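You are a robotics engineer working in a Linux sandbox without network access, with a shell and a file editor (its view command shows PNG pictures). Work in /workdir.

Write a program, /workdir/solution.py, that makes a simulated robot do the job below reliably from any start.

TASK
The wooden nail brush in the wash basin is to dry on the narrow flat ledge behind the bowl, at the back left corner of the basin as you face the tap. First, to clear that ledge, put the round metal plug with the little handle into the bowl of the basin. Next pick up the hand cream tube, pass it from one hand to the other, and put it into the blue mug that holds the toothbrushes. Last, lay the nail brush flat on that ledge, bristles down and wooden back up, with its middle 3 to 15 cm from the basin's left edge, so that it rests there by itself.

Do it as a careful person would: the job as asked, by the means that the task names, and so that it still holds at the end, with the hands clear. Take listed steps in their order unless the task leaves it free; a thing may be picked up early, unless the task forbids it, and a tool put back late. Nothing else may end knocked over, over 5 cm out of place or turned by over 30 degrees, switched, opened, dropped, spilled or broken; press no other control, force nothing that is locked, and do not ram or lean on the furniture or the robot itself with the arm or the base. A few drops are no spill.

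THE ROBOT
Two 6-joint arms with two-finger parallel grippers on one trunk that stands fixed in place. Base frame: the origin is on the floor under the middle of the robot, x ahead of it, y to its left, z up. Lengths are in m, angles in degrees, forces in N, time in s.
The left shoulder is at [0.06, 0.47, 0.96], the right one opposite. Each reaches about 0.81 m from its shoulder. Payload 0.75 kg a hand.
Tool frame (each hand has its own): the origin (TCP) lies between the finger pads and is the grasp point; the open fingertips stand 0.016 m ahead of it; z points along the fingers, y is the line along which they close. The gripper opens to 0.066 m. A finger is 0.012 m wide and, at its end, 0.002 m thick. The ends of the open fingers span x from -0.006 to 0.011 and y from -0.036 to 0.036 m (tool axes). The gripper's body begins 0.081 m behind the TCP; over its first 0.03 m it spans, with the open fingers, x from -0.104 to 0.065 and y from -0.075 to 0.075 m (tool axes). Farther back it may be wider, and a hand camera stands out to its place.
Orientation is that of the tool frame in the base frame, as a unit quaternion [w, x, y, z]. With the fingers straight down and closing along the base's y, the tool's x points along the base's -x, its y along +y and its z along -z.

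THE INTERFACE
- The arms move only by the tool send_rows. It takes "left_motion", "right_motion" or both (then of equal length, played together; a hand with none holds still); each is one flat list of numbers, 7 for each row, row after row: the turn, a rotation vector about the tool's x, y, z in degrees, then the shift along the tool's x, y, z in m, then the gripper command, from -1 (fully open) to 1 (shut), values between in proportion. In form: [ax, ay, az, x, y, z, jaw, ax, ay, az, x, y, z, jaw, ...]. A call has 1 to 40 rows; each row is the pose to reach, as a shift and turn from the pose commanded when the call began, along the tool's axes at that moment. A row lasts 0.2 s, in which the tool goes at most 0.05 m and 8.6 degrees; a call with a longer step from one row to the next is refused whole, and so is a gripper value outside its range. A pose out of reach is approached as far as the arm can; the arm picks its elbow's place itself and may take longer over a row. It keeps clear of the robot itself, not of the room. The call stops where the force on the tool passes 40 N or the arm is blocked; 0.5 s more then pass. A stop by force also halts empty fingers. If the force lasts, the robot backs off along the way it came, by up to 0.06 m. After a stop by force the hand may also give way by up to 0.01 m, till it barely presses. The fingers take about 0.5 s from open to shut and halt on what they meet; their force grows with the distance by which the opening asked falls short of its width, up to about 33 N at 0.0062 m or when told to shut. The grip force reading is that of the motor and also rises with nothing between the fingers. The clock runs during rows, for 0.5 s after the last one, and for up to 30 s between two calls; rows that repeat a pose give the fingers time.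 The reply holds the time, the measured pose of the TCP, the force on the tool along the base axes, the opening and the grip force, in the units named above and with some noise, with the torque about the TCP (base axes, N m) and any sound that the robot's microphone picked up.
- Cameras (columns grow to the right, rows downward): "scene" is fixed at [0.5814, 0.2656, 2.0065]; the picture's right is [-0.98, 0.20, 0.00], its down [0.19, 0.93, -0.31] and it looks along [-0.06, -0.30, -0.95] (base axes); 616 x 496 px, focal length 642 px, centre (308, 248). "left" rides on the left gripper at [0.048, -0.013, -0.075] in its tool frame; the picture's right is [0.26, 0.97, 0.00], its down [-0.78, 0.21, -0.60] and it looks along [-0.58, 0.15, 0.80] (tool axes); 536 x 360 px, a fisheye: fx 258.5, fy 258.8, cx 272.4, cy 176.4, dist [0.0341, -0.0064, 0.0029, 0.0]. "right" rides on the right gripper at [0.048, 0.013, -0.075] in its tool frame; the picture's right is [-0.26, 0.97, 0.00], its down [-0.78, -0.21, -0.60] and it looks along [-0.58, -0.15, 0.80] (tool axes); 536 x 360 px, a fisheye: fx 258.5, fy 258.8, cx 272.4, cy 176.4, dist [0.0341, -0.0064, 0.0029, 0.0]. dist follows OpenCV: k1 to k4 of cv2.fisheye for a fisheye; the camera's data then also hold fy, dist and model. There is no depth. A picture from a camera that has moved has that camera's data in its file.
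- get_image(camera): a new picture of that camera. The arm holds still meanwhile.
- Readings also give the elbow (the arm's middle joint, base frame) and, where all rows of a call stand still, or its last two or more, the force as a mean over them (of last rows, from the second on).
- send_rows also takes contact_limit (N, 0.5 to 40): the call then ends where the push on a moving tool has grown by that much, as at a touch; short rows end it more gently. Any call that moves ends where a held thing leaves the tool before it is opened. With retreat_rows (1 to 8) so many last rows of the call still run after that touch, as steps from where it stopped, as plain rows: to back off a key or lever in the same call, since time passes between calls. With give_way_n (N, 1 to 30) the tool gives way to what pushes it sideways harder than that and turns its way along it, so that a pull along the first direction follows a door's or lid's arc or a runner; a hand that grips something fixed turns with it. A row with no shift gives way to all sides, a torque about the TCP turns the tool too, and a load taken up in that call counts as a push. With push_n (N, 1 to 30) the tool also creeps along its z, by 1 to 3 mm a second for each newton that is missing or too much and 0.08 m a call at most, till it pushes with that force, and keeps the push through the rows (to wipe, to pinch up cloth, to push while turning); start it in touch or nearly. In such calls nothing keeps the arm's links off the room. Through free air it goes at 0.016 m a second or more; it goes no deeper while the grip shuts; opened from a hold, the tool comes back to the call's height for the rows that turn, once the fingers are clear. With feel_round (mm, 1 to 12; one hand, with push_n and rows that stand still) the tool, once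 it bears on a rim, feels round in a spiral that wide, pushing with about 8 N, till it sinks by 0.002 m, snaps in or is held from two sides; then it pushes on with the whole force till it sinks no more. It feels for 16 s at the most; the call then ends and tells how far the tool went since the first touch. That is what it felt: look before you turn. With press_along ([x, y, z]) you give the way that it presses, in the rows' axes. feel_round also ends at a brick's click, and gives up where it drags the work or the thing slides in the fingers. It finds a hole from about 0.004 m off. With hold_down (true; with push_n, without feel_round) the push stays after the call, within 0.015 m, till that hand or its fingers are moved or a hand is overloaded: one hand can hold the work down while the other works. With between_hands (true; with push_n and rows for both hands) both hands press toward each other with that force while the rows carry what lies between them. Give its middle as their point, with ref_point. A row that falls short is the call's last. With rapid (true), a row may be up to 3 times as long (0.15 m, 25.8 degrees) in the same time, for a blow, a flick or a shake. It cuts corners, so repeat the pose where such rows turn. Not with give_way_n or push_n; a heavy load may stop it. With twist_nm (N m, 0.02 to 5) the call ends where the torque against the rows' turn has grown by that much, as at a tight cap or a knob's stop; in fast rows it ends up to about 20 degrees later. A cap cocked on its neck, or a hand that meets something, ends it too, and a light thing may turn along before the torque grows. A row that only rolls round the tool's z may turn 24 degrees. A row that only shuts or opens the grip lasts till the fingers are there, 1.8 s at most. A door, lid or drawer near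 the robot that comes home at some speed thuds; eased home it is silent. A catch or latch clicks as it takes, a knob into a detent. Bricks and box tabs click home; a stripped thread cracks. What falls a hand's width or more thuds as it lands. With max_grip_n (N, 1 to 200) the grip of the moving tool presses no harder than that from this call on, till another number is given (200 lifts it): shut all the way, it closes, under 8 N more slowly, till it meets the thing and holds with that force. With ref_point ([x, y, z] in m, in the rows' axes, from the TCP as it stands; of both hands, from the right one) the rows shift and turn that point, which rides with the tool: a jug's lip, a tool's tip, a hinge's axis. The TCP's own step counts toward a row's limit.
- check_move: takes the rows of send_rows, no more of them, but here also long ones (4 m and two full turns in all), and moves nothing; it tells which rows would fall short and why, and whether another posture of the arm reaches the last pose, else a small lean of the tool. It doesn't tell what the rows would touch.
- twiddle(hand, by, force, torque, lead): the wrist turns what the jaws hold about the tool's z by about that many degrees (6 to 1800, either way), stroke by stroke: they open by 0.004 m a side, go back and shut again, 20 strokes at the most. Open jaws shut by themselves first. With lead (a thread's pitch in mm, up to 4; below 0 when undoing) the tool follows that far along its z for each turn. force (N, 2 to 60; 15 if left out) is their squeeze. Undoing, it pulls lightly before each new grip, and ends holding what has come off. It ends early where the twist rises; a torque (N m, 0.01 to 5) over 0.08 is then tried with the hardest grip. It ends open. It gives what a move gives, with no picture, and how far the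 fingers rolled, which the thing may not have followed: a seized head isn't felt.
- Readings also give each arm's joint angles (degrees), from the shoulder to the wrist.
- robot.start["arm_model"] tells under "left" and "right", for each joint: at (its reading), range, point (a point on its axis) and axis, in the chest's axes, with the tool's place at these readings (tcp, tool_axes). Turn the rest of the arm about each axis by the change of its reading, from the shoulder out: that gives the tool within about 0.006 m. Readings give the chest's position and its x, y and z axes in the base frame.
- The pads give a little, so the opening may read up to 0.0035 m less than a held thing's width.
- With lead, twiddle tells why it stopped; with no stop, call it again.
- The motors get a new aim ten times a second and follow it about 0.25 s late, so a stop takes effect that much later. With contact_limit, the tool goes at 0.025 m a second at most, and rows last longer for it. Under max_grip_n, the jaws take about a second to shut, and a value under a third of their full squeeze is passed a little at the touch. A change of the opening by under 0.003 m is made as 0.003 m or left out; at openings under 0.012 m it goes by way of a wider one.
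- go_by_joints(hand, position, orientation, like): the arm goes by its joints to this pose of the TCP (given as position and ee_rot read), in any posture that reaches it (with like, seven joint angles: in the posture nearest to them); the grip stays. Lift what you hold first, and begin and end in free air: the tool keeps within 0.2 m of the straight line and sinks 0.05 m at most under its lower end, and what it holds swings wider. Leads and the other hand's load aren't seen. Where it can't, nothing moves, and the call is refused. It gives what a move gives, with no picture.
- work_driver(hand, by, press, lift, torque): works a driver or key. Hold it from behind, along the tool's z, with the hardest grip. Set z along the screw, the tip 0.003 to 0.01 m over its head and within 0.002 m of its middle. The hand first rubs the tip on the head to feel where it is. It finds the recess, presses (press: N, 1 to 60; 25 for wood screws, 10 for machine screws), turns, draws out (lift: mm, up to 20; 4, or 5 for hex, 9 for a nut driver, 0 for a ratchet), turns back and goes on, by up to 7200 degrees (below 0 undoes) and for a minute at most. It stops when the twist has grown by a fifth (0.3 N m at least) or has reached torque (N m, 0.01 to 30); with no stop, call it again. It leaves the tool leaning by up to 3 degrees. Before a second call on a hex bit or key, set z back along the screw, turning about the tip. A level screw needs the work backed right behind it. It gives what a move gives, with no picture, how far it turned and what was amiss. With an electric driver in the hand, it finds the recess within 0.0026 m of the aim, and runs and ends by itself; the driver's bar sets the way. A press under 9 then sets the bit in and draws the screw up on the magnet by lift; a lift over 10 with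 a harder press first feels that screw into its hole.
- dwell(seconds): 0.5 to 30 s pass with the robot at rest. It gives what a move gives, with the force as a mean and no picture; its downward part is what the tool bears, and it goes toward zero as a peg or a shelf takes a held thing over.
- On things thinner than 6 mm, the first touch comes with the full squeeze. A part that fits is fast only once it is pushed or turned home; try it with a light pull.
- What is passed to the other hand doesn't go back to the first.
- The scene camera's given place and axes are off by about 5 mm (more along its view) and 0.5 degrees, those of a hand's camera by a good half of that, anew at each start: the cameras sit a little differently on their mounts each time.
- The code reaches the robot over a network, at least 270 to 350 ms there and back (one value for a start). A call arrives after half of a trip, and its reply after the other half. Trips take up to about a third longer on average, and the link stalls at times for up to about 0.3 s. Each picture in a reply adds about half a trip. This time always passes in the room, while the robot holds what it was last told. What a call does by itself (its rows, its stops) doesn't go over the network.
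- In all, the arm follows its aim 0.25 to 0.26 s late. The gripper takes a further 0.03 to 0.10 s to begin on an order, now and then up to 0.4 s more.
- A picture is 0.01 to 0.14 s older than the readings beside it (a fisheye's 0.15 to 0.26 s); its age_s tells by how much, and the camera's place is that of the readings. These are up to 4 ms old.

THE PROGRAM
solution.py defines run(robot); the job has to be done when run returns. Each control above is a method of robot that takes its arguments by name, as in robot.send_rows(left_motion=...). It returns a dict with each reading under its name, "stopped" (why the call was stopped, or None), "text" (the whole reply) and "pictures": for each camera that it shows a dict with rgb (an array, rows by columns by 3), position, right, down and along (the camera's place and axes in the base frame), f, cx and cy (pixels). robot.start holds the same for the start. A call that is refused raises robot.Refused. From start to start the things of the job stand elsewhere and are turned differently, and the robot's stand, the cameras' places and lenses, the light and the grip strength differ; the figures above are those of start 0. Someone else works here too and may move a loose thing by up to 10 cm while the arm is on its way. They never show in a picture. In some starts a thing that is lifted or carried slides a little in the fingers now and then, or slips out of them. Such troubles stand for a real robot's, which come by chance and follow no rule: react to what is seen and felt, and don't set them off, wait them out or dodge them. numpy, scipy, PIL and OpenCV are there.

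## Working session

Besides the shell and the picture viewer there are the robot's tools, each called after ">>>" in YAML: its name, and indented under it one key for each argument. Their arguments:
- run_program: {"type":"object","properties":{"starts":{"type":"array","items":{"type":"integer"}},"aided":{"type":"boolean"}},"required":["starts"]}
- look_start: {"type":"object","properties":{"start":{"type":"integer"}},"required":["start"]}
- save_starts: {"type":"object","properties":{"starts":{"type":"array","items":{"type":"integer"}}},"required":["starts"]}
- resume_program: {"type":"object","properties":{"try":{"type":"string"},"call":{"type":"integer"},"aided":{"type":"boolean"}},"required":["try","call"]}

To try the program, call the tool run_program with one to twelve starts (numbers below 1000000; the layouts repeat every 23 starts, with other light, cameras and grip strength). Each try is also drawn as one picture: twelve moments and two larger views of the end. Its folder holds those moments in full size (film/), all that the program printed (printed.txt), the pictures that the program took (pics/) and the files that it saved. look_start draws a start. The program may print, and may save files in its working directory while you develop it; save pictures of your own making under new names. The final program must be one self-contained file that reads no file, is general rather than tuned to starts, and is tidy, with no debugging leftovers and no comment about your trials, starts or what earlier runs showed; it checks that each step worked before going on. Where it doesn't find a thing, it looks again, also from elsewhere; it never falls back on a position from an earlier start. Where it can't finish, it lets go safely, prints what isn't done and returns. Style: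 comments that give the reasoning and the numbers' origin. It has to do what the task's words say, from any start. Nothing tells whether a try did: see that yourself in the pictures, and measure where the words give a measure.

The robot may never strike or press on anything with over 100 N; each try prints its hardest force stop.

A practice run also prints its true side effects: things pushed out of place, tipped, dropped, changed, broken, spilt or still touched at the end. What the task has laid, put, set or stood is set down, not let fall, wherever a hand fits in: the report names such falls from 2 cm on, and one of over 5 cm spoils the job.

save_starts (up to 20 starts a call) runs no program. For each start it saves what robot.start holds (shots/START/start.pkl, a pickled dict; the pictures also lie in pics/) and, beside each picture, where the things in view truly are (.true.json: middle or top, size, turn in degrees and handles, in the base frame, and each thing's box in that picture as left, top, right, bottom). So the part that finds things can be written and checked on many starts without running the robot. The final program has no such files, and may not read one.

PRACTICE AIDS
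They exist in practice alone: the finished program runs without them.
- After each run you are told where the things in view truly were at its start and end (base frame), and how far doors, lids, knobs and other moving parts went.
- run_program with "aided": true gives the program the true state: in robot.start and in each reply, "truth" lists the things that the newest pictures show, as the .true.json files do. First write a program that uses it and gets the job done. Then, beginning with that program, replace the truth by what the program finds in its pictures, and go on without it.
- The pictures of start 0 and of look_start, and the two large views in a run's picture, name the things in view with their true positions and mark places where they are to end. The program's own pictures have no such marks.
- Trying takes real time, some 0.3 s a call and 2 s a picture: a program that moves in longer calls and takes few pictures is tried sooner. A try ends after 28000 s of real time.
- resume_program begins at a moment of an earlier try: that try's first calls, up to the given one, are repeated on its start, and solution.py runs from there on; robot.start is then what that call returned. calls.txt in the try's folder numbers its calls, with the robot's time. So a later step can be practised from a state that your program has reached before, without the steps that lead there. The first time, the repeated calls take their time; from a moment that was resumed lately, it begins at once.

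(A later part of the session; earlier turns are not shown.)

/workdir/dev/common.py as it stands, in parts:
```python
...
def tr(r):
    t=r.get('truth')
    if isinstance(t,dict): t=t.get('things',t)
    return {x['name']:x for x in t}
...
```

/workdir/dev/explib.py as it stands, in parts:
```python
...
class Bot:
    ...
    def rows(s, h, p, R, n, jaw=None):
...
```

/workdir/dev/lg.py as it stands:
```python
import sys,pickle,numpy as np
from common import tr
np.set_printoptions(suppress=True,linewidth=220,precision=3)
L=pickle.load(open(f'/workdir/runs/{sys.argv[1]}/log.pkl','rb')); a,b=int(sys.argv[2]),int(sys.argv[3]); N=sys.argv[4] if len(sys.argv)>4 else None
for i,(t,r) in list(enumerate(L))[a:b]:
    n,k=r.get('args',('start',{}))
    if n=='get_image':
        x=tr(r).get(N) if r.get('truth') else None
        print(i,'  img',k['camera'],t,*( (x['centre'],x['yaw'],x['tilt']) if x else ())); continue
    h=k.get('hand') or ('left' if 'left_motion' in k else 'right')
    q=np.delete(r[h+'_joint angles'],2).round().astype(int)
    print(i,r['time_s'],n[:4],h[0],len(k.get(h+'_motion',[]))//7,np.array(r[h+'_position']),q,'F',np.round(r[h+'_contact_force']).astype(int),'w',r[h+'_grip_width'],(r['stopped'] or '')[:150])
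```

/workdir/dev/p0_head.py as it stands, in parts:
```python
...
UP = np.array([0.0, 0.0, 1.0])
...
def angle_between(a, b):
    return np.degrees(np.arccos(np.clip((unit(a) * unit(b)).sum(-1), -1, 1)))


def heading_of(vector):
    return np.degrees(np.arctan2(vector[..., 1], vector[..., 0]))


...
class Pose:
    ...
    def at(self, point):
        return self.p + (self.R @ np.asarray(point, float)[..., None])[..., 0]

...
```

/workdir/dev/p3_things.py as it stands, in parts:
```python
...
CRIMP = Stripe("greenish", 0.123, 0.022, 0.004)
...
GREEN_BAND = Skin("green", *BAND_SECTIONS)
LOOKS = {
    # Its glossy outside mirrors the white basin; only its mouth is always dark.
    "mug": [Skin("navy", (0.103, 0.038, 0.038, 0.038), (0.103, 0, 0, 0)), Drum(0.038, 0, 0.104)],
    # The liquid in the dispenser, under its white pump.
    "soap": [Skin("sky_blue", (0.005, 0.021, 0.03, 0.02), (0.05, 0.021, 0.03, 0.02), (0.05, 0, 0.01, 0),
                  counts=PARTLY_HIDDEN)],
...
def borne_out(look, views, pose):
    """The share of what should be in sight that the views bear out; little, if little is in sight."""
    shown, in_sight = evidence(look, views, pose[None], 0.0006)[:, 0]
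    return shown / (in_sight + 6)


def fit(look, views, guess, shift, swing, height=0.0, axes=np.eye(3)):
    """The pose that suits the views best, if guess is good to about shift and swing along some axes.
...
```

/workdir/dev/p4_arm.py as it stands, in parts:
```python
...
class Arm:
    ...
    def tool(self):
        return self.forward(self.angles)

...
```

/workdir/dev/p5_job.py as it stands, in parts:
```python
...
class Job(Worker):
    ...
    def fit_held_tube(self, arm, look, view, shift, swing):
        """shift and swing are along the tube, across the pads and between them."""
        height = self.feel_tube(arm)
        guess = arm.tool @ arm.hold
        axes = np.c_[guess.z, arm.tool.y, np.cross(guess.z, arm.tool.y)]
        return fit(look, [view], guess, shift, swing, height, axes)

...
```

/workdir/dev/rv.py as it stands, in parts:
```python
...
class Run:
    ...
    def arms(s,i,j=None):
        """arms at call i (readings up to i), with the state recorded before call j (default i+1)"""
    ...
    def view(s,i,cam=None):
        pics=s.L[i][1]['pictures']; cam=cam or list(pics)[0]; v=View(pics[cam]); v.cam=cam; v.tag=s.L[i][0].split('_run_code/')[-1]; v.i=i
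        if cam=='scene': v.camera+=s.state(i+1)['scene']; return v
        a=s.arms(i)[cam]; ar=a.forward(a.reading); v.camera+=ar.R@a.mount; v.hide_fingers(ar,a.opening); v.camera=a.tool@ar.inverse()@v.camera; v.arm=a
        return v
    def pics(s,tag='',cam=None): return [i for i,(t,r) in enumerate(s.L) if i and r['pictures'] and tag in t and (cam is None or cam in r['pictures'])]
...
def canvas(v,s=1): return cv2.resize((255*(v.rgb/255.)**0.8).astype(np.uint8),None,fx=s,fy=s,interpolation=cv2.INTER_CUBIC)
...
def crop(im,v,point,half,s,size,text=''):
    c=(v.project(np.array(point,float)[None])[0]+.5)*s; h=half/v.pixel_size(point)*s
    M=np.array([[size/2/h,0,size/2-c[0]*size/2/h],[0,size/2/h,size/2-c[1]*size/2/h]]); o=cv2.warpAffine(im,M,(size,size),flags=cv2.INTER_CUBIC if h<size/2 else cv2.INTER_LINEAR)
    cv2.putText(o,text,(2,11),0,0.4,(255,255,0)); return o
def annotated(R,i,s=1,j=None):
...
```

>>> run_program:
  starts: [3,6,13,15,16,18,19,20,21,22]
  aided: true

```text
start 3: the program ran to its end; ended at 228 s after 85 calls; force stops 0; side effects: none; picture: runs/015_start3/film.png
truly, at the start (base frame, m): plug middle [0.659, 0.231, 0.824], turned 13.0 degrees; wash basin top [0.467, -0.007, 0.706], turned -90.0 degrees; cream tube middle [0.656, 0.156, 0.874], turned 16.0 degrees; toothbrush mug middle [0.686, -0.222, 0.865], turned -90.0 degrees; nail brush middle [0.46, 0.08, 0.723], turned -90.0 degrees; basin ledge top [0.682, 0.203, 0.812], turned -90.0 degrees; basin tap middle [0.663, -0.007, 0.925], turned to -0.0 degrees (shut 0.0, open 28.0); sea breeze hand soap pump middle [0.682, 0.081, 0.974], slid to -0.0 (shut 0.0, open 0.012)
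truly, at the end (base frame, m): plug middle [0.415, -0.005, 0.718], turned -87.0 degrees; wash basin top [0.467, -0.007, 0.706], turned -90.0 degrees; cream tube middle [0.684, -0.206, 0.878], turned 160.0 degrees; toothbrush mug middle [0.686, -0.223, 0.865], turned -90.0 degrees; nail brush middle [0.678, 0.18, 0.829], turned -49.0 degrees; basin ledge top [0.682, 0.203, 0.812], turned -90.0 degrees; hand towel loop middle [0.703, 0.376, 1.033], turned -90.0 degrees; toothbrush middle [0.678, -0.243, 0.904], turned -78.0 degrees; toothbrush middle [0.697, -0.241, 0.905], turned -91.0 degrees; hand towel middle [0.695, 0.377, 0.754], its own corners [[0.699, 0.376, 1.007], [0.739, 0.318, 0.745], [0.677, 0.405, 0.55], [0.739, 0.385, 0.66]], 10% lying open
truly, parts that move: basin tap turns from 0 (shut) to 28 (open) degrees: -0 at the start, -0 to -0 on the way, -0 at the end; sea breeze hand soap pump slides from 0 (shut) to 12 (open) mm: -0 at the start, -0 to -0 on the way, -0 at the end; extractor fan switch turns from 0 (shut) to 7 (open) degrees: -0 at the start, -0 to -0 on the way, -0 at the end
The job is done.

start 6: the program ran to its end; ended at 222 s after 93 calls; force stops 0; side effects: none; picture: runs/015_start6/film.png
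truly, at the start (base frame, m): plug middle [0.647, 0.254, 0.824], turned 165.0 degrees; wash basin top [0.467, -0.007, 0.706], turned -90.0 degrees; cream tube middle [0.695, 0.175, 0.874], turned 94.0 degrees; toothbrush mug middle [0.686, -0.222, 0.865], turned -90.0 degrees; nail brush middle [0.46, 0.08, 0.723], turned -90.0 degrees; basin ledge top [0.682, 0.203, 0.812], turned -90.0 degrees; basin tap middle [0.663, -0.007, 0.925], turned to -0.0 degrees (shut 0.0, open 28.0)
truly, at the end (base frame, m): plug middle [0.403, -0.025, 0.718], turned 89.0 degrees; wash basin top [0.467, -0.007, 0.706], turned -90.0 degrees; cream tube middle [0.68, -0.209, 0.878], turned -21.0 degrees; toothbrush mug middle [0.684, -0.225, 0.865], turned -87.0 degrees; nail brush middle [0.666, 0.183, 0.829], turned -50.0 degrees; basin ledge top [0.682, 0.203, 0.812], turned -90.0 degrees; hand towel loop middle [0.703, 0.376, 1.033], turned -90.0 degrees; toothbrush middle [0.673, -0.245, 0.905], turned -81.0 degrees; toothbrush middle [0.693, -0.244, 0.904], turned -98.0 degrees; hand towel middle [0.695, 0.376, 0.754], its own corners [[0.699, 0.376, 1.007], [0.739, 0.318, 0.745], [0.677, 0.405, 0.55], [0.739, 0.385, 0.66]], 10% lying open
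truly, parts that move: basin tap turns from 0 (shut) to 28 (open) degrees: -0 at the start, -0 to -0 on the way, -0 at the end; sea breeze hand soap pump slides from 0 (shut) to 12 (open) mm: -0 at the start, -0 to -0 on the way, -0 at the end; basin light switch turns from 0 (shut) to 7 (open) degrees: 7 at the start, 7 to 7 on the way, 7 at the end; pendant light switch turns from 0 (shut) to 7 (open) degrees: 7 at the start, 7 to 7 on the way, 7 at the end; extractor fan switch turns from 0 (shut) to 7 (open) degrees: -0 at the start, -0 to -0 on the way, -0 at the end
The job is done.

start 13: the program ran to its end; ended at 251 s after 103 calls; force stops 0; side effects: none; picture: runs/015_start13/film.png
truly, at the start (base frame, m): plug middle [0.694, 0.262, 0.824], turned 5.0 degrees; wash basin top [0.467, -0.007, 0.706], turned -90.0 degrees; cream tube middle [0.689, 0.182, 0.874], turned 22.0 degrees; toothbrush mug middle [0.686, -0.222, 0.865], turned -90.0 degrees; nail brush middle [0.46, 0.08, 0.723], turned -90.0 degrees; basin ledge top [0.682, 0.203, 0.812], turned -90.0 degrees; basin tap middle [0.663, -0.007, 0.925], turned to -0.0 degrees (shut 0.0, open 28.0); sea breeze hand soap pump middle [0.682, 0.081, 0.974], slid to -0.0 (shut 0.0, open 0.012)
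truly, at the end (base frame, m): plug middle [0.49, -0.067, 0.718], turned -50.0 degrees; wash basin top [0.467, -0.007, 0.706], turned -90.0 degrees; cream tube middle [0.681, -0.207, 0.878], turned 154.0 degrees; toothbrush mug middle [0.685, -0.224, 0.865], turned -88.0 degrees; nail brush middle [0.675, 0.179, 0.829], turned -50.0 degrees; basin ledge top [0.682, 0.203, 0.812], turned -90.0 degrees; hand towel loop middle [0.703, 0.376, 1.033], turned -90.0 degrees; toothbrush middle [0.675, -0.244, 0.905], turned -87.0 degrees; toothbrush middle [0.695, -0.239, 0.901], turned -102.0 degrees; hand towel middle [0.695, 0.377, 0.754], its own corners [[0.699, 0.376, 1.007], [0.739, 0.318, 0.745], [0.677, 0.405, 0.55], [0.739, 0.385, 0.66]], 10% lying open
truly, parts that move: basin tap turns from 0 (shut) to 28 (open) degrees: -0 at the start, -0 to -0 on the way, -0 at the end; sea breeze hand soap pump slides from 0 (shut) to 12 (open) mm: -0 at the start, -0 to -0 on the way, -0 at the end; basin light switch turns from 0 (shut) to 7 (open) degrees: 7 at the start, 7 to 7 on the way, 7 at the end; pendant light switch turns from 0 (shut) to 7 (open) degrees: 7 at the start, 7 to 7 on the way, 7 at the end; extractor fan switch turns from 0 (shut) to 7 (open) degrees: -0 at the start, -0 to -0 on the way, -0 at the end
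The job is done.

start 15: the program ran to its end; ended at 383 s after 115 calls; force stops 0; side effects: nail brush was let fall 3 cm into its place; picture: runs/015_start15/film.png
truly, at the start (base frame, m): plug middle [0.648, 0.18, 0.824], turned 12.0 degrees; wash basin top [0.467, -0.057, 0.706], turned -90.0 degrees; cream tube middle [0.648, 0.103, 0.874], turned -1.0 degrees; toothbrush mug middle [0.686, -0.272, 0.865], turned -90.0 degrees; nail brush middle [0.46, 0.03, 0.723], turned -90.0 degrees; basin ledge top [0.682, 0.153, 0.812], turned -90.0 degrees; sea breeze hand soap pump middle [0.682, 0.031, 0.974], slid to -0.0 (shut 0.0, open 0.012); hand towel loop middle [0.703, 0.326, 1.033], turned -90.0 degrees
truly, at the end (base frame, m): plug middle [0.523, 0.115, 0.718], turned 6.0 degrees; wash basin top [0.467, -0.057, 0.706], turned -90.0 degrees; cream tube middle [0.683, -0.259, 0.878], turned 155.0 degrees; toothbrush mug middle [0.685, -0.276, 0.865], turned -88.0 degrees; nail brush middle [0.494, 0.013, 0.723], turned -1.0 degrees; basin ledge top [0.682, 0.153, 0.812], turned -90.0 degrees; hand towel loop middle [0.703, 0.326, 1.033], turned -90.0 degrees; toothbrush middle [0.678, -0.296, 0.904], turned -73.0 degrees; toothbrush middle [0.697, -0.294, 0.905], turned -88.0 degrees; basin tap middle [0.663, -0.057, 0.925], turned to -0.0 degrees (shut 0.0, open 28.0)
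truly, parts that move: sea breeze hand soap pump slides from 0 (shut) to 12 (open) mm: -0 at the start, -0 to -0 on the way, -0 at the end; basin tap turns from 0 (shut) to 28 (open) degrees: -0 at the start, -0 to -0 on the way, -0 at the end; extractor fan switch turns from 0 (shut) to 7 (open) degrees: -0 at the start, -0 to -0 on the way, -0 at the end; basin light switch turns from 0 (shut) to 7 (open) degrees: 7 at the start, 7 to 7 on the way, 7 at the end; pendant light switch turns from 0 (shut) to 7 (open) degrees: 7 at the start, 7 to 7 on the way, 7 at the end
Trouble in moving the brush: the brush slipped out of the left hand.
Trouble in moving the brush: the brush does not lie as it seemed to.
Trouble in moving the brush: the brush does not lie as it seemed to.
Trouble in moving the brush: the brush does not lie as it seemed to.
Trouble in moving the brush: the brush does not lie as it seemed to.
Trouble in moving the brush: the brush does not lie as it seemed to.
Not done: the brush is not flat on the ledge.

start 16: the program ran to its end; ended at 291 s after 111 calls; force stops 0; side effects: none; picture: runs/015_start16/film.png
truly, at the start (base frame, m): plug middle [0.636, 0.175, 0.824], turned 90.0 degrees; wash basin top [0.467, -0.057, 0.706], turned -90.0 degrees; cream tube middle [0.702, 0.199, 0.874], turned 75.0 degrees; toothbrush mug middle [0.686, -0.272, 0.865], turned -90.0 degrees; nail brush middle [0.46, 0.03, 0.723], turned -90.0 degrees; basin ledge top [0.682, 0.153, 0.812], turned -90.0 degrees; basin tap middle [0.663, -0.057, 0.925], turned to -0.0 degrees (shut 0.0, open 28.0); sea breeze hand soap pump middle [0.682, 0.031, 0.974], slid to -0.0 (shut 0.0, open 0.012)
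truly, at the end (base frame, m): plug middle [0.523, 0.083, 0.718], turned 90.0 degrees; wash basin top [0.467, -0.057, 0.706], turned -90.0 degrees; cream tube middle [0.679, -0.26, 0.879], turned 153.0 degrees; toothbrush mug middle [0.684, -0.276, 0.865], turned -88.0 degrees; nail brush middle [0.661, 0.131, 0.829], turned -51.0 degrees; basin ledge top [0.682, 0.153, 0.812], turned -90.0 degrees; hand towel loop middle [0.703, 0.326, 1.033], turned -90.0 degrees; toothbrush middle [0.672, -0.296, 0.905], turned -79.0 degrees; toothbrush middle [0.694, -0.294, 0.903], turned -101.0 degrees; basin tap middle [0.663, -0.057, 0.925], turned to -0.0 degrees (shut 0.0, open 28.0); hand towel middle [0.695, 0.326, 0.754], its own corners [[0.699, 0.326, 1.007], [0.739, 0.268, 0.745], [0.677, 0.355, 0.55], [0.739, 0.335, 0.66]], 10% lying open
truly, parts that move: basin tap turns from 0 (shut) to 28 (open) degrees: -0 at the start, -0 to -0 on the way, -0 at the end; sea breeze hand soap pump slides from 0 (shut) to 12 (open) mm: -0 at the start, -0 to -0 on the way, -0 at the end; extractor fan switch turns from 0 (shut) to 7 (open) degrees: -0 at the start, -0 to -0 on the way, -0 at the end; basin light switch turns from 0 (shut) to 7 (open) degrees: 7 at the start, 7 to 7 on the way, 7 at the end; pendant light switch turns from 0 (shut) to 7 (open) degrees: 7 at the start, 7 to 7 on the way, 7 at the end
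Trouble in moving the tube: the tube is not where the left hand should hold it.
Trouble in inspecting the tube: the tube is not where the left hand should hold it.
The job is done.

start 18: the program ran to its end; ended at 223 s after 84 calls; force stops 0; side effects: none; picture: runs/015_start18/film.png
truly, at the start (base frame, m): plug middle [0.633, 0.211, 0.824], turned 111.0 degrees; wash basin top [0.467, -0.057, 0.706], turned -90.0 degrees; cream tube middle [0.677, 0.12, 0.874], turned 24.0 degrees; toothbrush mug middle [0.686, -0.272, 0.865], turned -90.0 degrees; nail brush middle [0.46, 0.03, 0.723], turned -90.0 degrees; basin ledge top [0.682, 0.153, 0.812], turned -90.0 degrees; basin tap middle [0.663, -0.057, 0.925], turned to -0.0 degrees (shut 0.0, open 28.0); sea breeze hand soap pump middle [0.682, 0.031, 0.974], slid to -0.0 (shut 0.0, open 0.012)
truly, at the end (base frame, m): plug middle [0.531, 0.061, 0.718], turned 92.0 degrees; wash basin top [0.467, -0.057, 0.706], turned -90.0 degrees; cream tube middle [0.681, -0.26, 0.878], turned 155.0 degrees; toothbrush mug middle [0.684, -0.277, 0.865], turned -87.0 degrees; nail brush middle [0.678, 0.15, 0.829], turned -30.0 degrees; basin ledge top [0.682, 0.153, 0.812], turned -90.0 degrees; hand towel loop middle [0.703, 0.326, 1.033], turned -90.0 degrees; toothbrush middle [0.673, -0.296, 0.905], turned -81.0 degrees; toothbrush middle [0.695, -0.292, 0.901], turned -100.0 degrees; basin tap middle [0.663, -0.057, 0.925], turned to -0.0 degrees (shut 0.0, open 28.0); hand towel middle [0.695, 0.326, 0.754], its own corners [[0.699, 0.326, 1.007], [0.739, 0.268, 0.745], [0.677, 0.355, 0.55], [0.739, 0.335, 0.66]], 10% lying open
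truly, parts that move: basin tap turns from 0 (shut) to 28 (open) degrees: -0 at the start, -0 to -0 on the way, -0 at the end; sea breeze hand soap pump slides from 0 (shut) to 12 (open) mm: -0 at the start, -0 to -0 on the way, -0 at the end; basin light switch turns from 0 (shut) to 7 (open) degrees: 7 at the start, 7 to 7 on the way, 7 at the end; pendant light switch turns from 0 (shut) to 7 (open) degrees: 7 at the start, 7 to 7 on the way, 7 at the end; extractor fan switch turns from 0 (shut) to 7 (open) degrees: -0 at the start, -0 to -0 on the way, -0 at the end
The job is done.

start 19: the program ran to its end; ended at 210 s after 88 calls; force stops 0; side effects: none; picture: runs/015_start19/film.png
truly, at the start (base frame, m): plug middle [0.639, 0.189, 0.824], turned 97.0 degrees; wash basin top [0.467, -0.057, 0.706], turned -90.0 degrees; cream tube middle [0.709, 0.131, 0.874], turned -18.0 degrees; toothbrush mug middle [0.686, -0.272, 0.865], turned -90.0 degrees; nail brush middle [0.46, 0.03, 0.723], turned -90.0 degrees; basin ledge top [0.682, 0.153, 0.812], turned -90.0 degrees; sea breeze hand soap pump middle [0.682, 0.031, 0.974], slid to -0.0 (shut 0.0, open 0.012); hand towel loop middle [0.703, 0.326, 1.033], turned -90.0 degrees; basin tap middle [0.663, -0.057, 0.925], turned to -0.0 degrees (shut 0.0, open 28.0)
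truly, at the end (base frame, m): plug middle [0.531, 0.046, 0.718], turned 80.0 degrees; wash basin top [0.467, -0.057, 0.706], turned -90.0 degrees; cream tube middle [0.681, -0.262, 0.878], turned 155.0 degrees; toothbrush mug middle [0.685, -0.275, 0.865], turned -88.0 degrees; nail brush middle [0.674, 0.132, 0.829], turned -40.0 degrees; basin ledge top [0.682, 0.153, 0.812], turned -90.0 degrees; hand towel loop middle [0.703, 0.326, 1.033], turned -90.0 degrees; toothbrush middle [0.673, -0.294, 0.906], turned -96.0 degrees; extractor fan switch middle [0.729, 0.403, 1.14], turned to -0.0 degrees (shut 0.0, open 7.0); toothbrush middle [0.692, -0.294, 0.903], turned -107.0 degrees; basin tap middle [0.663, -0.057, 0.925], turned to -0.0 degrees (shut 0.0, open 28.0); hand towel middle [0.695, 0.326, 0.754], its own corners [[0.699, 0.326, 1.007], [0.739, 0.268, 0.745], [0.677, 0.355, 0.55], [0.739, 0.335, 0.66]], 10% lying open
truly, parts that move: sea breeze hand soap pump slides from 0 (shut) to 12 (open) mm: -0 at the start, -0 to -0 on the way, -0 at the end; basin tap turns from 0 (shut) to 28 (open) degrees: -0 at the start, -0 to -0 on the way, -0 at the end; extractor fan switch turns from 0 (shut) to 7 (open) degrees: -0 at the start, -0 to -0 on the way, -0 at the end; basin light switch turns from 0 (shut) to 7 (open) degrees: 7 at the start, 7 to 7 on the way, 7 at the end; pendant light switch turns from 0 (shut) to 7 (open) degrees: 7 at the start, 7 to 7 on the way, 7 at the end
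The job is done.

start 20: the program ran to its end; ended at 226 s after 90 calls; force stops 0; side effects: none; picture: runs/015_start20/film.png
truly, at the start (base frame, m): plug middle [0.678, 0.309, 0.824], turned 142.0 degrees; wash basin top [0.467, 0.043, 0.706], turned -90.0 degrees; cream tube middle [0.708, 0.215, 0.874], turned 178.0 degrees; toothbrush mug middle [0.686, -0.172, 0.865], turned -90.0 degrees; nail brush middle [0.46, 0.13, 0.723], turned -90.0 degrees; basin ledge top [0.682, 0.253, 0.812], turned -90.0 degrees; sea breeze hand soap pump middle [0.682, 0.131, 0.974], slid to -0.0 (shut 0.0, open 0.012); hand towel loop middle [0.703, 0.426, 1.033], turned -90.0 degrees; basin tap middle [0.663, 0.043, 0.925], turned to -0.0 degrees (shut 0.0, open 28.0); soap dispenser middle [0.688, 0.131, 0.879], turned -90.0 degrees; extractor fan switch middle [0.729, 0.503, 1.14], turned to -0.0 degrees (shut 0.0, open 7.0)
truly, at the end (base frame, m): plug middle [0.434, 0.002, 0.718], turned 45.0 degrees; wash basin top [0.467, 0.043, 0.706], turned -90.0 degrees; cream tube middle [0.681, -0.159, 0.878], turned -14.0 degrees; toothbrush mug middle [0.684, -0.175, 0.865], turned -87.0 degrees; nail brush middle [0.678, 0.232, 0.829], turned -49.0 degrees; basin ledge top [0.682, 0.253, 0.812], turned -90.0 degrees; hand towel loop middle [0.703, 0.426, 1.033], turned -90.0 degrees; toothbrush middle [0.673, -0.194, 0.905], turned -82.0 degrees; toothbrush middle [0.694, -0.192, 0.903], turned -102.0 degrees; hand towel middle [0.695, 0.426, 0.754], its own corners [[0.699, 0.426, 1.007], [0.739, 0.368, 0.745], [0.677, 0.455, 0.55], [0.739, 0.435, 0.66]], 10% lying open; sea breeze hand soap pump middle [0.682, 0.131, 0.974], slid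 to -0.0 (shut 0.0, open 0.012)
truly, parts that move: sea breeze hand soap pump slides from 0 (shut) to 12 (open) mm: -0 at the start, -0 to -0 on the way, -0 at the end; basin tap turns from 0 (shut) to 28 (open) degrees: -0 at the start, -0 to -0 on the way, -0 at the end; extractor fan switch turns from 0 (shut) to 7 (open) degrees: -0 at the start, -0 to -0 on the way, -0 at the end; basin light switch turns from 0 (shut) to 7 (open) degrees: 7 at the start, 7 to 7 on the way, 7 at the end; pendant light switch turns from 0 (shut) to 7 (open) degrees: 7 at the start, 7 to 7 on the way, 7 at the end
The job is done.

start 21: the program ran to its end; ended at 236 s after 89 calls; force stops 0; side effects: none; picture: runs/015_start21/film.png
truly, at the start (base frame, m): plug middle [0.698, 0.2, 0.824], turned -26.0 degrees; wash basin top [0.467, -0.057, 0.706], turned -90.0 degrees; cream tube middle [0.661, 0.109, 0.874], turned 60.0 degrees; toothbrush mug middle [0.686, -0.272, 0.865], turned -90.0 degrees; nail brush middle [0.46, 0.03, 0.723], turned -90.0 degrees; basin ledge top [0.682, 0.153, 0.812], turned -90.0 degrees; basin tap middle [0.663, -0.057, 0.925], turned to -0.0 degrees (shut 0.0, open 28.0)
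truly, at the end (base frame, m): plug middle [0.439, -0.075, 0.718], turned -102.0 degrees; wash basin top [0.467, -0.057, 0.706], turned -90.0 degrees; cream tube middle [0.681, -0.258, 0.878], turned -21.0 degrees; toothbrush mug middle [0.685, -0.275, 0.865], turned -88.0 degrees; nail brush middle [0.677, 0.152, 0.829], turned -30.0 degrees; basin ledge top [0.682, 0.153, 0.812], turned -90.0 degrees; hand towel loop middle [0.703, 0.326, 1.033], turned -90.0 degrees; toothbrush middle [0.673, -0.294, 0.905], turned -91.0 degrees; toothbrush middle [0.693, -0.291, 0.901], turned -105.0 degrees; basin tap middle [0.663, -0.057, 0.925], turned to -0.0 degrees (shut 0.0, open 28.0); hand towel middle [0.695, 0.326, 0.754], its own corners [[0.699, 0.326, 1.007], [0.739, 0.268, 0.745], [0.677, 0.355, 0.55], [0.739, 0.335, 0.66]], 10% lying open
truly, parts that move: basin tap turns from 0 (shut) to 28 (open) degrees: -0 at the start, -0 to -0 on the way, -0 at the end; sea breeze hand soap pump slides from 0 (shut) to 12 (open) mm: -0 at the start, -0 to -0 on the way, -0 at the end; extractor fan switch turns from 0 (shut) to 7 (open) degrees: -0 at the start, -0 to -0 on the way, -0 at the end; basin light switch turns from 0 (shut) to 7 (open) degrees: 7 at the start, 7 to 7 on the way, 7 at the end; pendant light switch turns from 0 (shut) to 7 (open) degrees: 7 at the start, 7 to 7 on the way, 7 at the end
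The job is done.

start 22: the program ran to its end; ended at 226 s after 88 calls; force stops 0; side effects: none; picture: runs/015_start22/film.png
truly, at the start (base frame, m): plug middle [0.673, 0.2, 0.824], turned -81.0 degrees; wash basin top [0.467, -0.057, 0.706], turned -90.0 degrees; cream tube middle [0.654, 0.136, 0.874], turned 18.0 degrees; toothbrush mug middle [0.686, -0.272, 0.865], turned -90.0 degrees; nail brush middle [0.46, 0.03, 0.723], turned -90.0 degrees; basin ledge top [0.682, 0.153, 0.812], turned -90.0 degrees; basin tap middle [0.663, -0.057, 0.925], turned to -0.0 degrees (shut 0.0, open 28.0); sea breeze hand soap pump middle [0.682, 0.031, 0.974], slid to -0.0 (shut 0.0, open 0.012)
truly, at the end (base frame, m): plug middle [0.458, -0.094, 0.718], turned -138.0 degrees; wash basin top [0.467, -0.057, 0.706], turned -90.0 degrees; cream tube middle [0.686, -0.254, 0.879], turned 147.0 degrees; toothbrush mug middle [0.686, -0.272, 0.865], turned -90.0 degrees; nail brush middle [0.674, 0.152, 0.829], turned -31.0 degrees; basin ledge top [0.682, 0.153, 0.812], turned -90.0 degrees; hand towel loop middle [0.703, 0.326, 1.033], turned -90.0 degrees; toothbrush middle [0.68, -0.292, 0.904], turned -76.0 degrees; toothbrush middle [0.698, -0.29, 0.905], turned -88.0 degrees; basin tap middle [0.663, -0.057, 0.925], turned to -0.0 degrees (shut 0.0, open 28.0); hand towel middle [0.695, 0.326, 0.754], its own corners [[0.699, 0.326, 1.007], [0.739, 0.268, 0.745], [0.677, 0.355, 0.55], [0.739, 0.335, 0.66]], 10% lying open
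truly, parts that move: basin tap turns from 0 (shut) to 28 (open) degrees: -0 at the start, -0 to -0 on the way, -0 at the end; sea breeze hand soap pump slides from 0 (shut) to 12 (open) mm: -0 at the start, -0 to -0 on the way, -0 at the end; pendant light switch turns from 0 (shut) to 7 (open) degrees: 7 at the start, 7 to 7 on the way, 7 at the end; extractor fan switch turns from 0 (shut) to 7 (open) degrees: -0 at the start, -0 to -0 on the way, -0 at the end; basin light switch turns from 0 (shut) to 7 (open) degrees: 7 at the start, 7 to 7 on the way, 7 at the end
The job is done.
```

```bash
cd /workdir/dev; export OMP_NUM_THREADS=1 OPENBLAS_NUM_THREADS=1; python an.py 015_start15 015_start16 | cut -c1-900; python lg.py 015_start15 72 100 | cut -c1-110
```

```text
015_start15 12:l+p16 15:plug SLID(2,-5,0) set_down 20:plug LOST at(516,79,719) tilt1 move_plug/set_down/move 20-21:plug MOVED(3,10,-1) tilt0 let_go/grip 21-22:plug MOVED(-4,4,0) tilt0 set_down/move 31:grasp tube err(10,-1,-4) 32:l+t28 34:tube SLID(-10,-4,-4) pass_tube 35:tube SLID(-1,7,-1) pass_tube 51:r+t12 56:tube SLID(3,3,-8) stow_tube 57:tube SLID(0,3,-6) stow_tube 58:tube SLID(11,7,-3) stow_tube 59:held tube err(-1,-7,4) 66:tube LOST at(682,-259,889) tilt1 move_tube/stow_tube/move 65-66:mug MOVED(-1,-4,0) tilt0 stow_tube/move 66-67:tube MOVED(1,0,-11) tilt0 let_go/grip 80:grasp brush err(5,1,-0) 81:l+b35 84:STOP ve_brush/set_down/travel/swing stopped in row 9 (left hand): the held thing left the tool; the comman 83-84:plug MOVED(8,22,0) tilt0 travel/swing 84:brush LOST at(494,13,723) tilt180 move_brush/set_down/travel/swing
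015_start16 13:l+p16 19:plug LOST at(523,83,720) tilt4 move_plug/set_down/move 31:l+t28 73:r+t11 86:tube LOST at(683,-265,889) tilt3 move_tube/stow_tube/move 85-86:mug MOVED(-2,-4,0) tilt0 stow_tube/move 86-87:tube MOVED(-4,5,-10) tilt0 let_go/grip 101:l+b35 107:brush LOST at(661,132,830) tilt2 move_brush/set_down/move
72 172.3 send r 22 [ 0.336 -0.291  1.072] [  0 -15 125  65  77  75] F [11  2  1] w 0.0282 
73 175.1 send l 9 [0.441 0.092 0.81 ] [ 33  39  90  52  44 -99] F [ 2 -2  4] w 0.0656 
74   img left move_brush/pick_up/take/close_in/watch
75 178.2 send l 6 [0.449 0.058 0.765] [ 36  48  83  54  40 -98] F [-11   9   6] w 0.0537 
76   img left move_brush/pick_up/take/close_in/watch
77 180.6 send l 3 [0.452 0.042 0.747] [ 37  52  78  53  39 -96] F [-11  11   7] w 0.0537 
78   img left move_brush/pick_up/take/close_in/watch
79 184.1 send l 7 [0.454 0.025 0.726] [ 39  57  73  52  39 -94] F [-13  10   7] w 0.0537 
80   img left move_brush/pick_up/take/close_in/watch
81 186.9 send l 4 [0.454 0.024 0.726] [ 39  57  72  52  39 -94] F [-11   8   6] w 0.0348 
82 188.8 send l 5 [0.45  0.026 0.746] [ 39  54  74  49  41 -91] F [ 14 -12 -11] w 0.0348 
83   img left move_brush/pick_up/check_hold/check_hold
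84 192.8 send l 27 [0.523 0.069 0.81 ] [ 34  47  73  36  38 -66] F [ 8 -4  0] w 0.0 stopped in row 9 (left han
85 199.8 send l 30 [0.355 0.423 1.032] [ -6 -26 127  27  60 -59] F [11  0  2] w 0.0 
86   img scene recover/seek/lookouts/overview
87 211.5 send l 40 [0.474 0.232 0.922] [ 37  18  95 -22  54  35] F [-11  10  -1] w 0.066 
88 217.1 send l 24 [0.42  0.012 0.824] [ 64  46  76 -53  51  94] F [-6 15  5] w 0.066 
89   img left move_brush/pick_up/take/close_in/watch
90 231.1 send l 40 [0.44  0.341 0.971] [ 20   1 108  -4  56  -2] F [13 -6 -1] w 0.066 
91 236.5 send l 23 [0.357 0.423 1.03 ] [ -5 -25 126  26  60 -58] F [12 -2  2] w 0.066 
92   img scene recover/seek/lookouts/overview
93 248.4 send l 40 [0.476 0.228 0.921] [ 38  19  94 -24  54  37] F [-10   9   1] w 0.066 
94 253.8 send l 23 [0.422 0.013 0.825] [ 64  46  76 -53  51  93] F [-7 14  4] w 0.066 
95   img left move_brush/pick_up/take/close_in/watch
96 267.9 send l 40 [0.437 0.341 0.97 ] [ 20   0 108  -4  56  -2] F [13 -6 -1] w 0.066 
97 273.4 send l 23 [0.354 0.424 1.029] [ -6 -26 127  26  60 -59] F [11  0  3] w 0.066 
98   img scene recover/seek/lookouts/overview
99 285.4 send l 40 [0.475 0.228 0.92 ] [ 38  19  95 -24  54  37] F [-11   9   0] w 0.066 
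```

```bash
cd /workdir/dev; export OMP_NUM_THREADS=1 OPENBLAS_NUM_THREADS=1; python rv.py /tmp/a.png 4 0.8 015_start15:80,83,86,89; python - <<'E'
from rv import *
R=Run('015_start15'); r=R.L[84][1]; print(r['text'][:900]); a=R.arms(83,84)['left']; rows=np.array(r['args'][1]['left_motion']).reshape(-1,7)
for k in range(0,12): print(k,a.tool.at(rows[k,3:6]),rows[k,:3])
E
```

```text
time_s: 192.8
left_position: [0.5234, 0.0693, 0.8104]
left_ee_rot: [0.241, 0.584, 0.755, -0.175]
left_contact_force: [7.7, -4.5, 0.5]
left_moment: [0.17, 0.28, -0.22]
left_grip_width: 0.0
left_grip_force: 24.5
left_joint angles: [34.1, 46.8, 0.0, 72.6, 35.9, 38.2, -65.7]
left_elbow: [0.2749, 0.325, 1.1219]
right_position: [0.3337, -0.2915, 1.0715]
right_ee_rot: [-0.356, 0.629, 0.579, 0.378]
right_contact_force: [-0.4, 0.5, -0.2]
right_moment: [-0.17, -0.13, -0.18]
right_grip_width: 0.0282
right_grip_force: 0.1
right_joint angles: [0.4, -15.1, 0.0, 124.9, 65.1, 77.3, 74.7]
right_elbow: [0.0391, -0.47, 1.2651]
left joints allow a turn about the tool's z of: [110.0, -240.0]
chest position: [-0.0001, -0.0001, 0.96]
chest axes: [[1.0, 0.0, 0.0], [0.0, 1.0, 0.0], [0.0, 0.0, 1.0]]
stopped in row 9 (left hand): the held thing left the tool; the commanded pose is now the measured one
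0 [0.478 0.036 0.765] [-2.631  0.07  -1.742]
1 [0.487 0.042 0.772] [-4.039  0.505 -3.606]
2 [0.495 0.048 0.78 ] [-5.443  0.928 -5.517]
3 [0.504 0.054 0.787] [-6.89   1.297 -7.437]
4 [0.512 0.061 0.795] [-8.377  1.609 -9.365]
5 [0.52  0.067 0.802] [ -9.903   1.863 -11.301]
6 [0.528 0.074 0.81 ] [-11.466   2.057 -13.244]
7 [0.535 0.081 0.818] [-13.063   2.188 -15.191]
8 [0.543 0.088 0.826] [-14.693   2.255 -17.141]
9 [0.551 0.096 0.834] [-16.353   2.257 -19.094]
10 [0.558 0.103 0.843] [-18.042   2.191 -21.047]
11 [0.565 0.111 0.851] [-19.757   2.057 -22.999]
```

View /tmp/a.png

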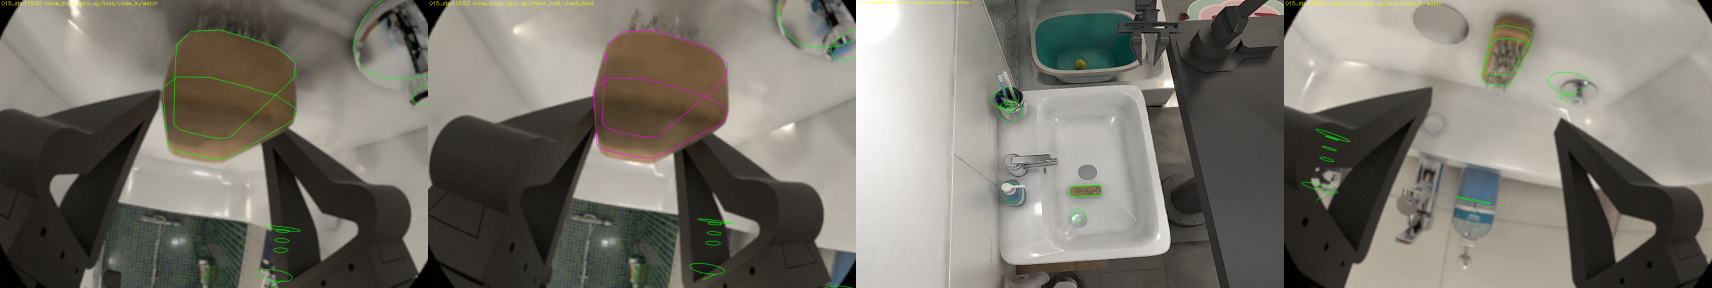

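```bash
cd /workdir/dev; export OMP_NUM_THREADS=1 OPENBLAS_NUM_THREADS=1; python - <<'E'
from rv import *
R=Run('015_start16'); P=[i for i in R.pics() if 31<i<74]; print([(i,R.L[i][0].split('/')[-2]) for i in P])
E
python rv.py /tmp/a.png 4 0.8 015_start16:$(python -c "
from rv import *
R=Run('015_start16'); print(','.join(str(i) for i in [i for i in R.pics('see_held') if 31<i<74][:8]))")
```

```text
[(36, 'offer_tube'), (38, 'close_in'), (40, 'close_in'), (42, 'close_in'), (44, 'close_in'), (46, 'close_in'), (48, 'close_in'), (50, 'close_in'), (56, 'inspect_tube'), (57, 'recover'), (61, 'offer_tube'), (64, 'offer_tube'), (66, 'close_in'), (68, 'close_in'), (70, 'close_in'), (72, 'close_in')]
```

View /tmp/a.png

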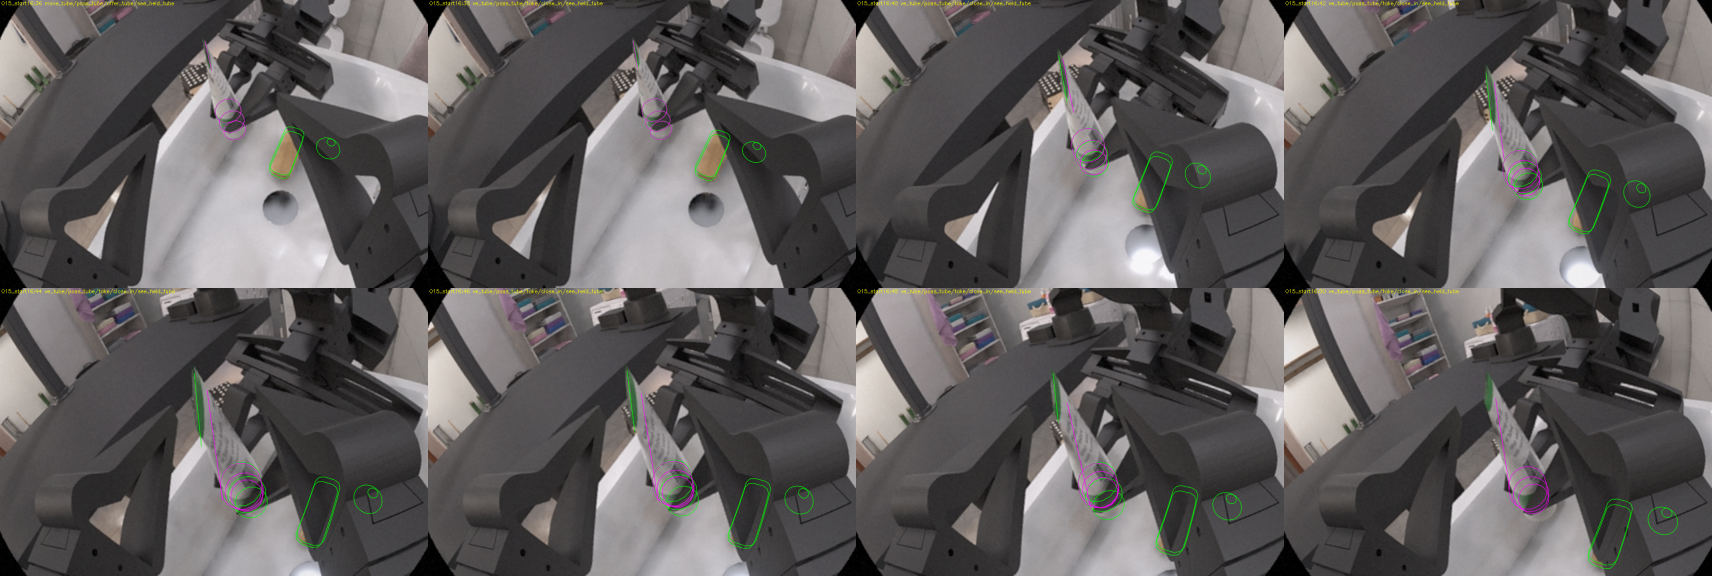

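```bash
cd /workdir/dev; export OMP_NUM_THREADS=1 OPENBLAS_NUM_THREADS=1; cat > t32.py <<'E'
"""replay see_held_tube"""
from rv import *
from common import tr
for run in sys.argv[1:]:
    R=Run(run); J=Job.__new__(Job); print(run)
    for i in R.pics('see_held','right'):
        A=R.arms(i); A['left'].hold=R.arms(i,i)['left'].hold; v=R.view(i)
        f=J.fit_held_tube(A['left'],LOOKS['tube'],v,(0.006,0.004,0.005),(10,12,4)); T=tr(R.L[i][1])['cream tube']
        print(i,'%.2f band %.2f'%(borne_out([CRIMP],[v],f),borne_out([GREEN_BAND],[v],f)),'grasp pt',np.round(f.at(.105*UP)*1000),'tool',np.round(A['right'].tool.p*1000),'yaw %.0f/%.0f tilt %.0f/%.0f'%(heading_of(f.x),T['yaw'],angle_between(f.z,UP),T['tilt']),'err',np.round((f.at(.0625*UP)-T['centre'])*1000))
E
python t32.py 015_start16 015_start15; python - <<'E'
from rv import *
R=Run('015_start16'); ims=[]
for i in (46,48,50,56):
    v,im=annotated(R,i,3); a=R.arms(i)['left']; ims.append(crop(canvas(v,3),v,(a.tool@a.hold).at((.11 if i<55 else .06)*UP),.035 if i<55 else .12,3,400,str(i)))
sheet(ims,4,'/tmp/a.png')
E
```

```text
015_start16
36 0.59 band -0.04 grasp pt [393. -29. 933.] tool [ 450. -110.  965.] yaw -51/-52 tilt 5/4 err [ 1. -1.  1.]
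38 0.70 band 0.00 grasp pt [392. -26. 932.] tool [ 457. -116.  964.] yaw -52/-52 tilt 5/4 err [1. 1. 1.]
40 0.72 band -0.17 grasp pt [394. -29. 937.] tool [419. -66. 944.] yaw -51/-52 tilt 8/4 err [-0.  0.  5.]
42 0.76 band -0.58 grasp pt [395. -29. 936.] tool [409. -49. 942.] yaw -54/-52 tilt 12/4 err [-2.  3.  6.]
44 0.68 band -0.40 grasp pt [399. -34. 937.] tool [396. -28. 932.] yaw -54/-52 tilt 15/4 err [ 0. -1.  8.]
46 0.60 band -0.30 grasp pt [403. -39. 939.] tool [398. -35. 935.] yaw -55/-52 tilt 19/4 err [ 3. -4. 11.]
48 0.46 band -0.13 grasp pt [409. -46. 940.] tool [403. -39. 936.] yaw -53/-52 tilt 26/4 err [ 7. -7. 13.]
50 0.11 band -0.09 grasp pt [418. -49. 920.] tool [408. -46. 937.] yaw -54/-52 tilt 29/4 err [ 13. -10.  -4.]
56 0.36 band -0.01 grasp pt [428. -21. 949.] tool [212.  -3. 946.] yaw -52/-52 tilt 28/4 err [16.  5. -7.]
61 0.75 band -0.01 grasp pt [398. -41. 949.] tool [ 464. -153.  973.] yaw -59/-60 tilt 10/17 err [ 3. -2.  2.]
64 0.73 band 0.02 grasp pt [394. -34. 943.] tool [ 458. -126.  973.] yaw -53/-54 tilt 4/5 err [3. 1. 2.]
66 0.57 band -0.01 grasp pt [393. -33. 942.] tool [ 452. -123.  979.] yaw -54/-54 tilt 3/5 err [1. 1. 0.]
68 0.74 band -0.15 grasp pt [392. -33. 944.] tool [418. -72. 958.] yaw -54/-54 tilt 4/5 err [-1.  3.  1.]
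70 0.76 band -0.61 grasp pt [392. -34. 947.] tool [407. -54. 951.] yaw -55/-54 tilt 7/5 err [-4.  3.  4.]
72 0.73 band -0.53 grasp pt [394. -37. 946.] tool [393. -34. 942.] yaw -58/-54 tilt 8/5 err [-3.  1.  2.]
015_start15
37 0.76 band 0.63 grasp pt [443. -44. 942.] tool [ 439. -155.  965.] yaw 100/-83 tilt 1/1 err [ 1. -0. -0.]
40 0.79 band 0.54 grasp pt [420. -66. 934.] tool [ 449. -174.  960.] yaw 98/-79 tilt 3/2 err [-1.  4. -1.]
42 0.78 band 0.57 grasp pt [420. -69. 935.] tool [ 440. -174.  961.] yaw 99/-79 tilt 3/2 err [-1.  1. -1.]
44 0.80 band 0.17 grasp pt [419. -68. 931.] tool [ 428. -117.  949.] yaw 98/-79 tilt 2/2 err [-1.  1. -5.]
46 0.84 band 0.07 grasp pt [421. -76. 941.] tool [422. -93. 937.] yaw 101/-79 tilt 6/2 err [ 1. -3.  5.]
48 0.89 band -0.12 grasp pt [420. -72. 937.] tool [421. -76. 939.] yaw 100/-79 tilt 3/2 err [-0. -2. -0.]
50 0.91 band -0.11 grasp pt [420. -71. 939.] tool [421. -72. 933.] yaw 101/-79 tilt 4/2 err [ 1. -0.  0.]
```

View /tmp/a.png

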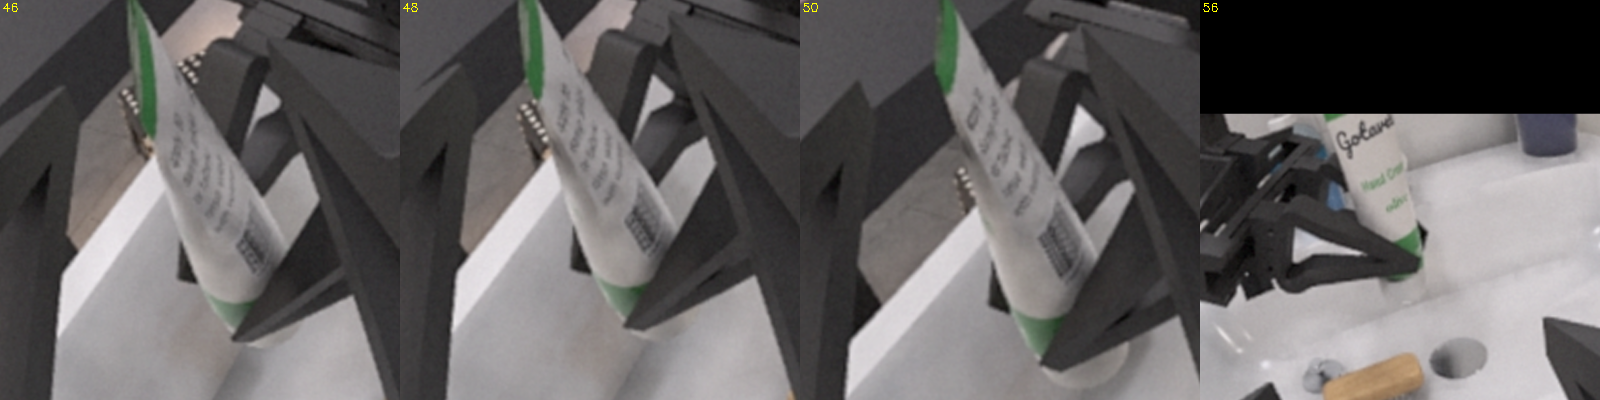

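```bash
cd /workdir/dev; export OMP_NUM_THREADS=1 OPENBLAS_NUM_THREADS=1; cat > t33.py <<'E'
"""close-range crimp fits with fixed prior"""
from rv import *
from common import tr
for d in sorted(glob.glob('/workdir/runs/015_*')):
    R=Run(os.path.basename(d)); J=Job.__new__(Job); out={0:'',1:'',2:''}
    for i in R.pics('see_held','right'):
        if 'inspect' in R.L[i][0]: continue
        A=R.arms(i); A['left'].hold=R.arms(i,i)['left'].hold; v=R.view(i); T=tr(R.L[i][1])['cream tube']
        if 'offer_tube' in R.L[i][0]:
            f0=J.fit_held_tube(A['left'],LOOKS['tube'],v,(0.006,0.004,0.005),(10,12,4)); continue
        for k,look in enumerate(([CRIMP],LOOKS['tube'])):
            f=fit(look,[v],f0,0.004,3,.105); dd=A['right'].tool.R.T@(f.at(.105*UP)-f0.at(.105*UP))*1000
            out[k]+='%.1f(%d,%d,%d) '%(borne_out([CRIMP],[v],f),*np.round(dd))
    print(R.name,out[0],'\n           ',out[1])
E
python t33.py
```

```text
015_start13 0.8(0,0,0) 0.8(1,1,-2) 0.9(1,1,-2) 0.9(0,1,-3) 0.9(0,1,-3) 0.9(0,1,-1) 0.8(0,2,0) 0.8(-1,2,-1) 0.8(-1,2,-3) 0.9(-1,0,-4) 0.9(0,0,-2)  
            0.8(0,1,0) 0.8(0,1,-2) 0.8(-1,1,-4) 0.9(0,0,-3) 0.8(0,1,-4) 0.8(1,2,-4) 0.8(0,2,2) 0.8(-1,2,-2) 0.8(-1,2,-5) 0.9(-2,0,-5) 0.9(0,1,-5) 
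015_start15 0.8(-1,-2,0) 0.8(0,-1,-3) 0.8(-2,-3,-1) 0.9(0,-2,-3) 0.9(1,-2,-3)  
            0.8(-1,-2,0) 0.8(-3,-2,0) 0.8(-3,-2,-2) 0.9(0,-2,-4) 0.9(1,-2,-5) 
015_start16 0.7(0,1,0) 0.7(2,2,-1) 0.9(2,2,0) 0.9(1,1,1) 0.9(1,1,0) 0.9(0,1,0) 0.9(0,1,0) 0.7(-3,-1,1) 0.8(0,-1,2) 0.9(4,-1,1) 0.9(4,-1,1)  
            0.7(0,1,1) 0.7(2,0,6) 0.8(2,1,5) 0.9(-1,-1,7) 0.9(0,0,4) 0.9(-1,0,3) 0.9(-2,0,4) 0.6(0,-1,2) 0.7(3,-2,2) 0.8(2,-3,6) 0.9(3,-3,5) 
015_start18 0.7(-1,0,1) 0.8(-1,1,-1) 0.9(0,2,0) 0.9(1,3,-2) 0.9(0,2,-1)  
            0.7(-1,0,4) 0.8(-1,1,2) 0.9(1,2,-3) 0.9(1,2,-1) 0.9(5,3,-7) 
015_start19 0.8(0,-2,-1) 0.9(-1,-1,-1) 0.9(-1,-1,-2) 0.9(-1,-1,-1) 0.9(0,5,-1)  
            0.7(0,-1,-1) 0.9(-1,-1,-1) 0.9(-1,-1,-2) 0.9(-2,-1,-1) 0.9(1,4,-3) 
015_start20 0.8(-2,1,-1) 0.8(-3,1,-1) 0.9(-1,2,-2) 0.9(-1,3,-3)  
            0.8(-2,0,0) 0.8(-3,1,1) 0.9(-1,2,-2) 0.9(-2,2,-1) 
015_start21 0.8(0,-1,0) 0.9(0,0,0) 0.9(0,1,0) 0.9(1,1,-1)  
            0.8(0,-1,0) 0.9(-1,0,2) 0.9(1,1,-1) 0.9(3,1,-3) 
015_start22 0.8(1,1,0) 0.8(1,1,0) 0.9(1,1,2) 0.9(1,1,2) 0.9(2,1,2)  
            0.8(1,1,1) 0.8(1,0,2) 0.9(1,1,3) 0.8(1,2,0) 0.9(1,1,4) 
015_start3 0.8(2,0,0) 0.9(0,0,-1) 0.8(-2,0,-2) 0.9(-1,1,-3)  
            0.7(3,0,-2) 0.9(0,0,-2) 0.9(-2,0,0) 0.9(0,0,-4) 
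015_start6 0.7(-1,1,0) 0.9(-1,0,0) 0.9(0,0,0) 0.9(0,0,2) 0.9(-2,0,2) 0.9(-3,0,1)  
            0.7(-2,1,2) 0.9(-1,0,1) 0.9(-1,0,1) 0.9(0,-1,2) 0.9(-1,-1,5) 0.9(-3,-1,3) 
```

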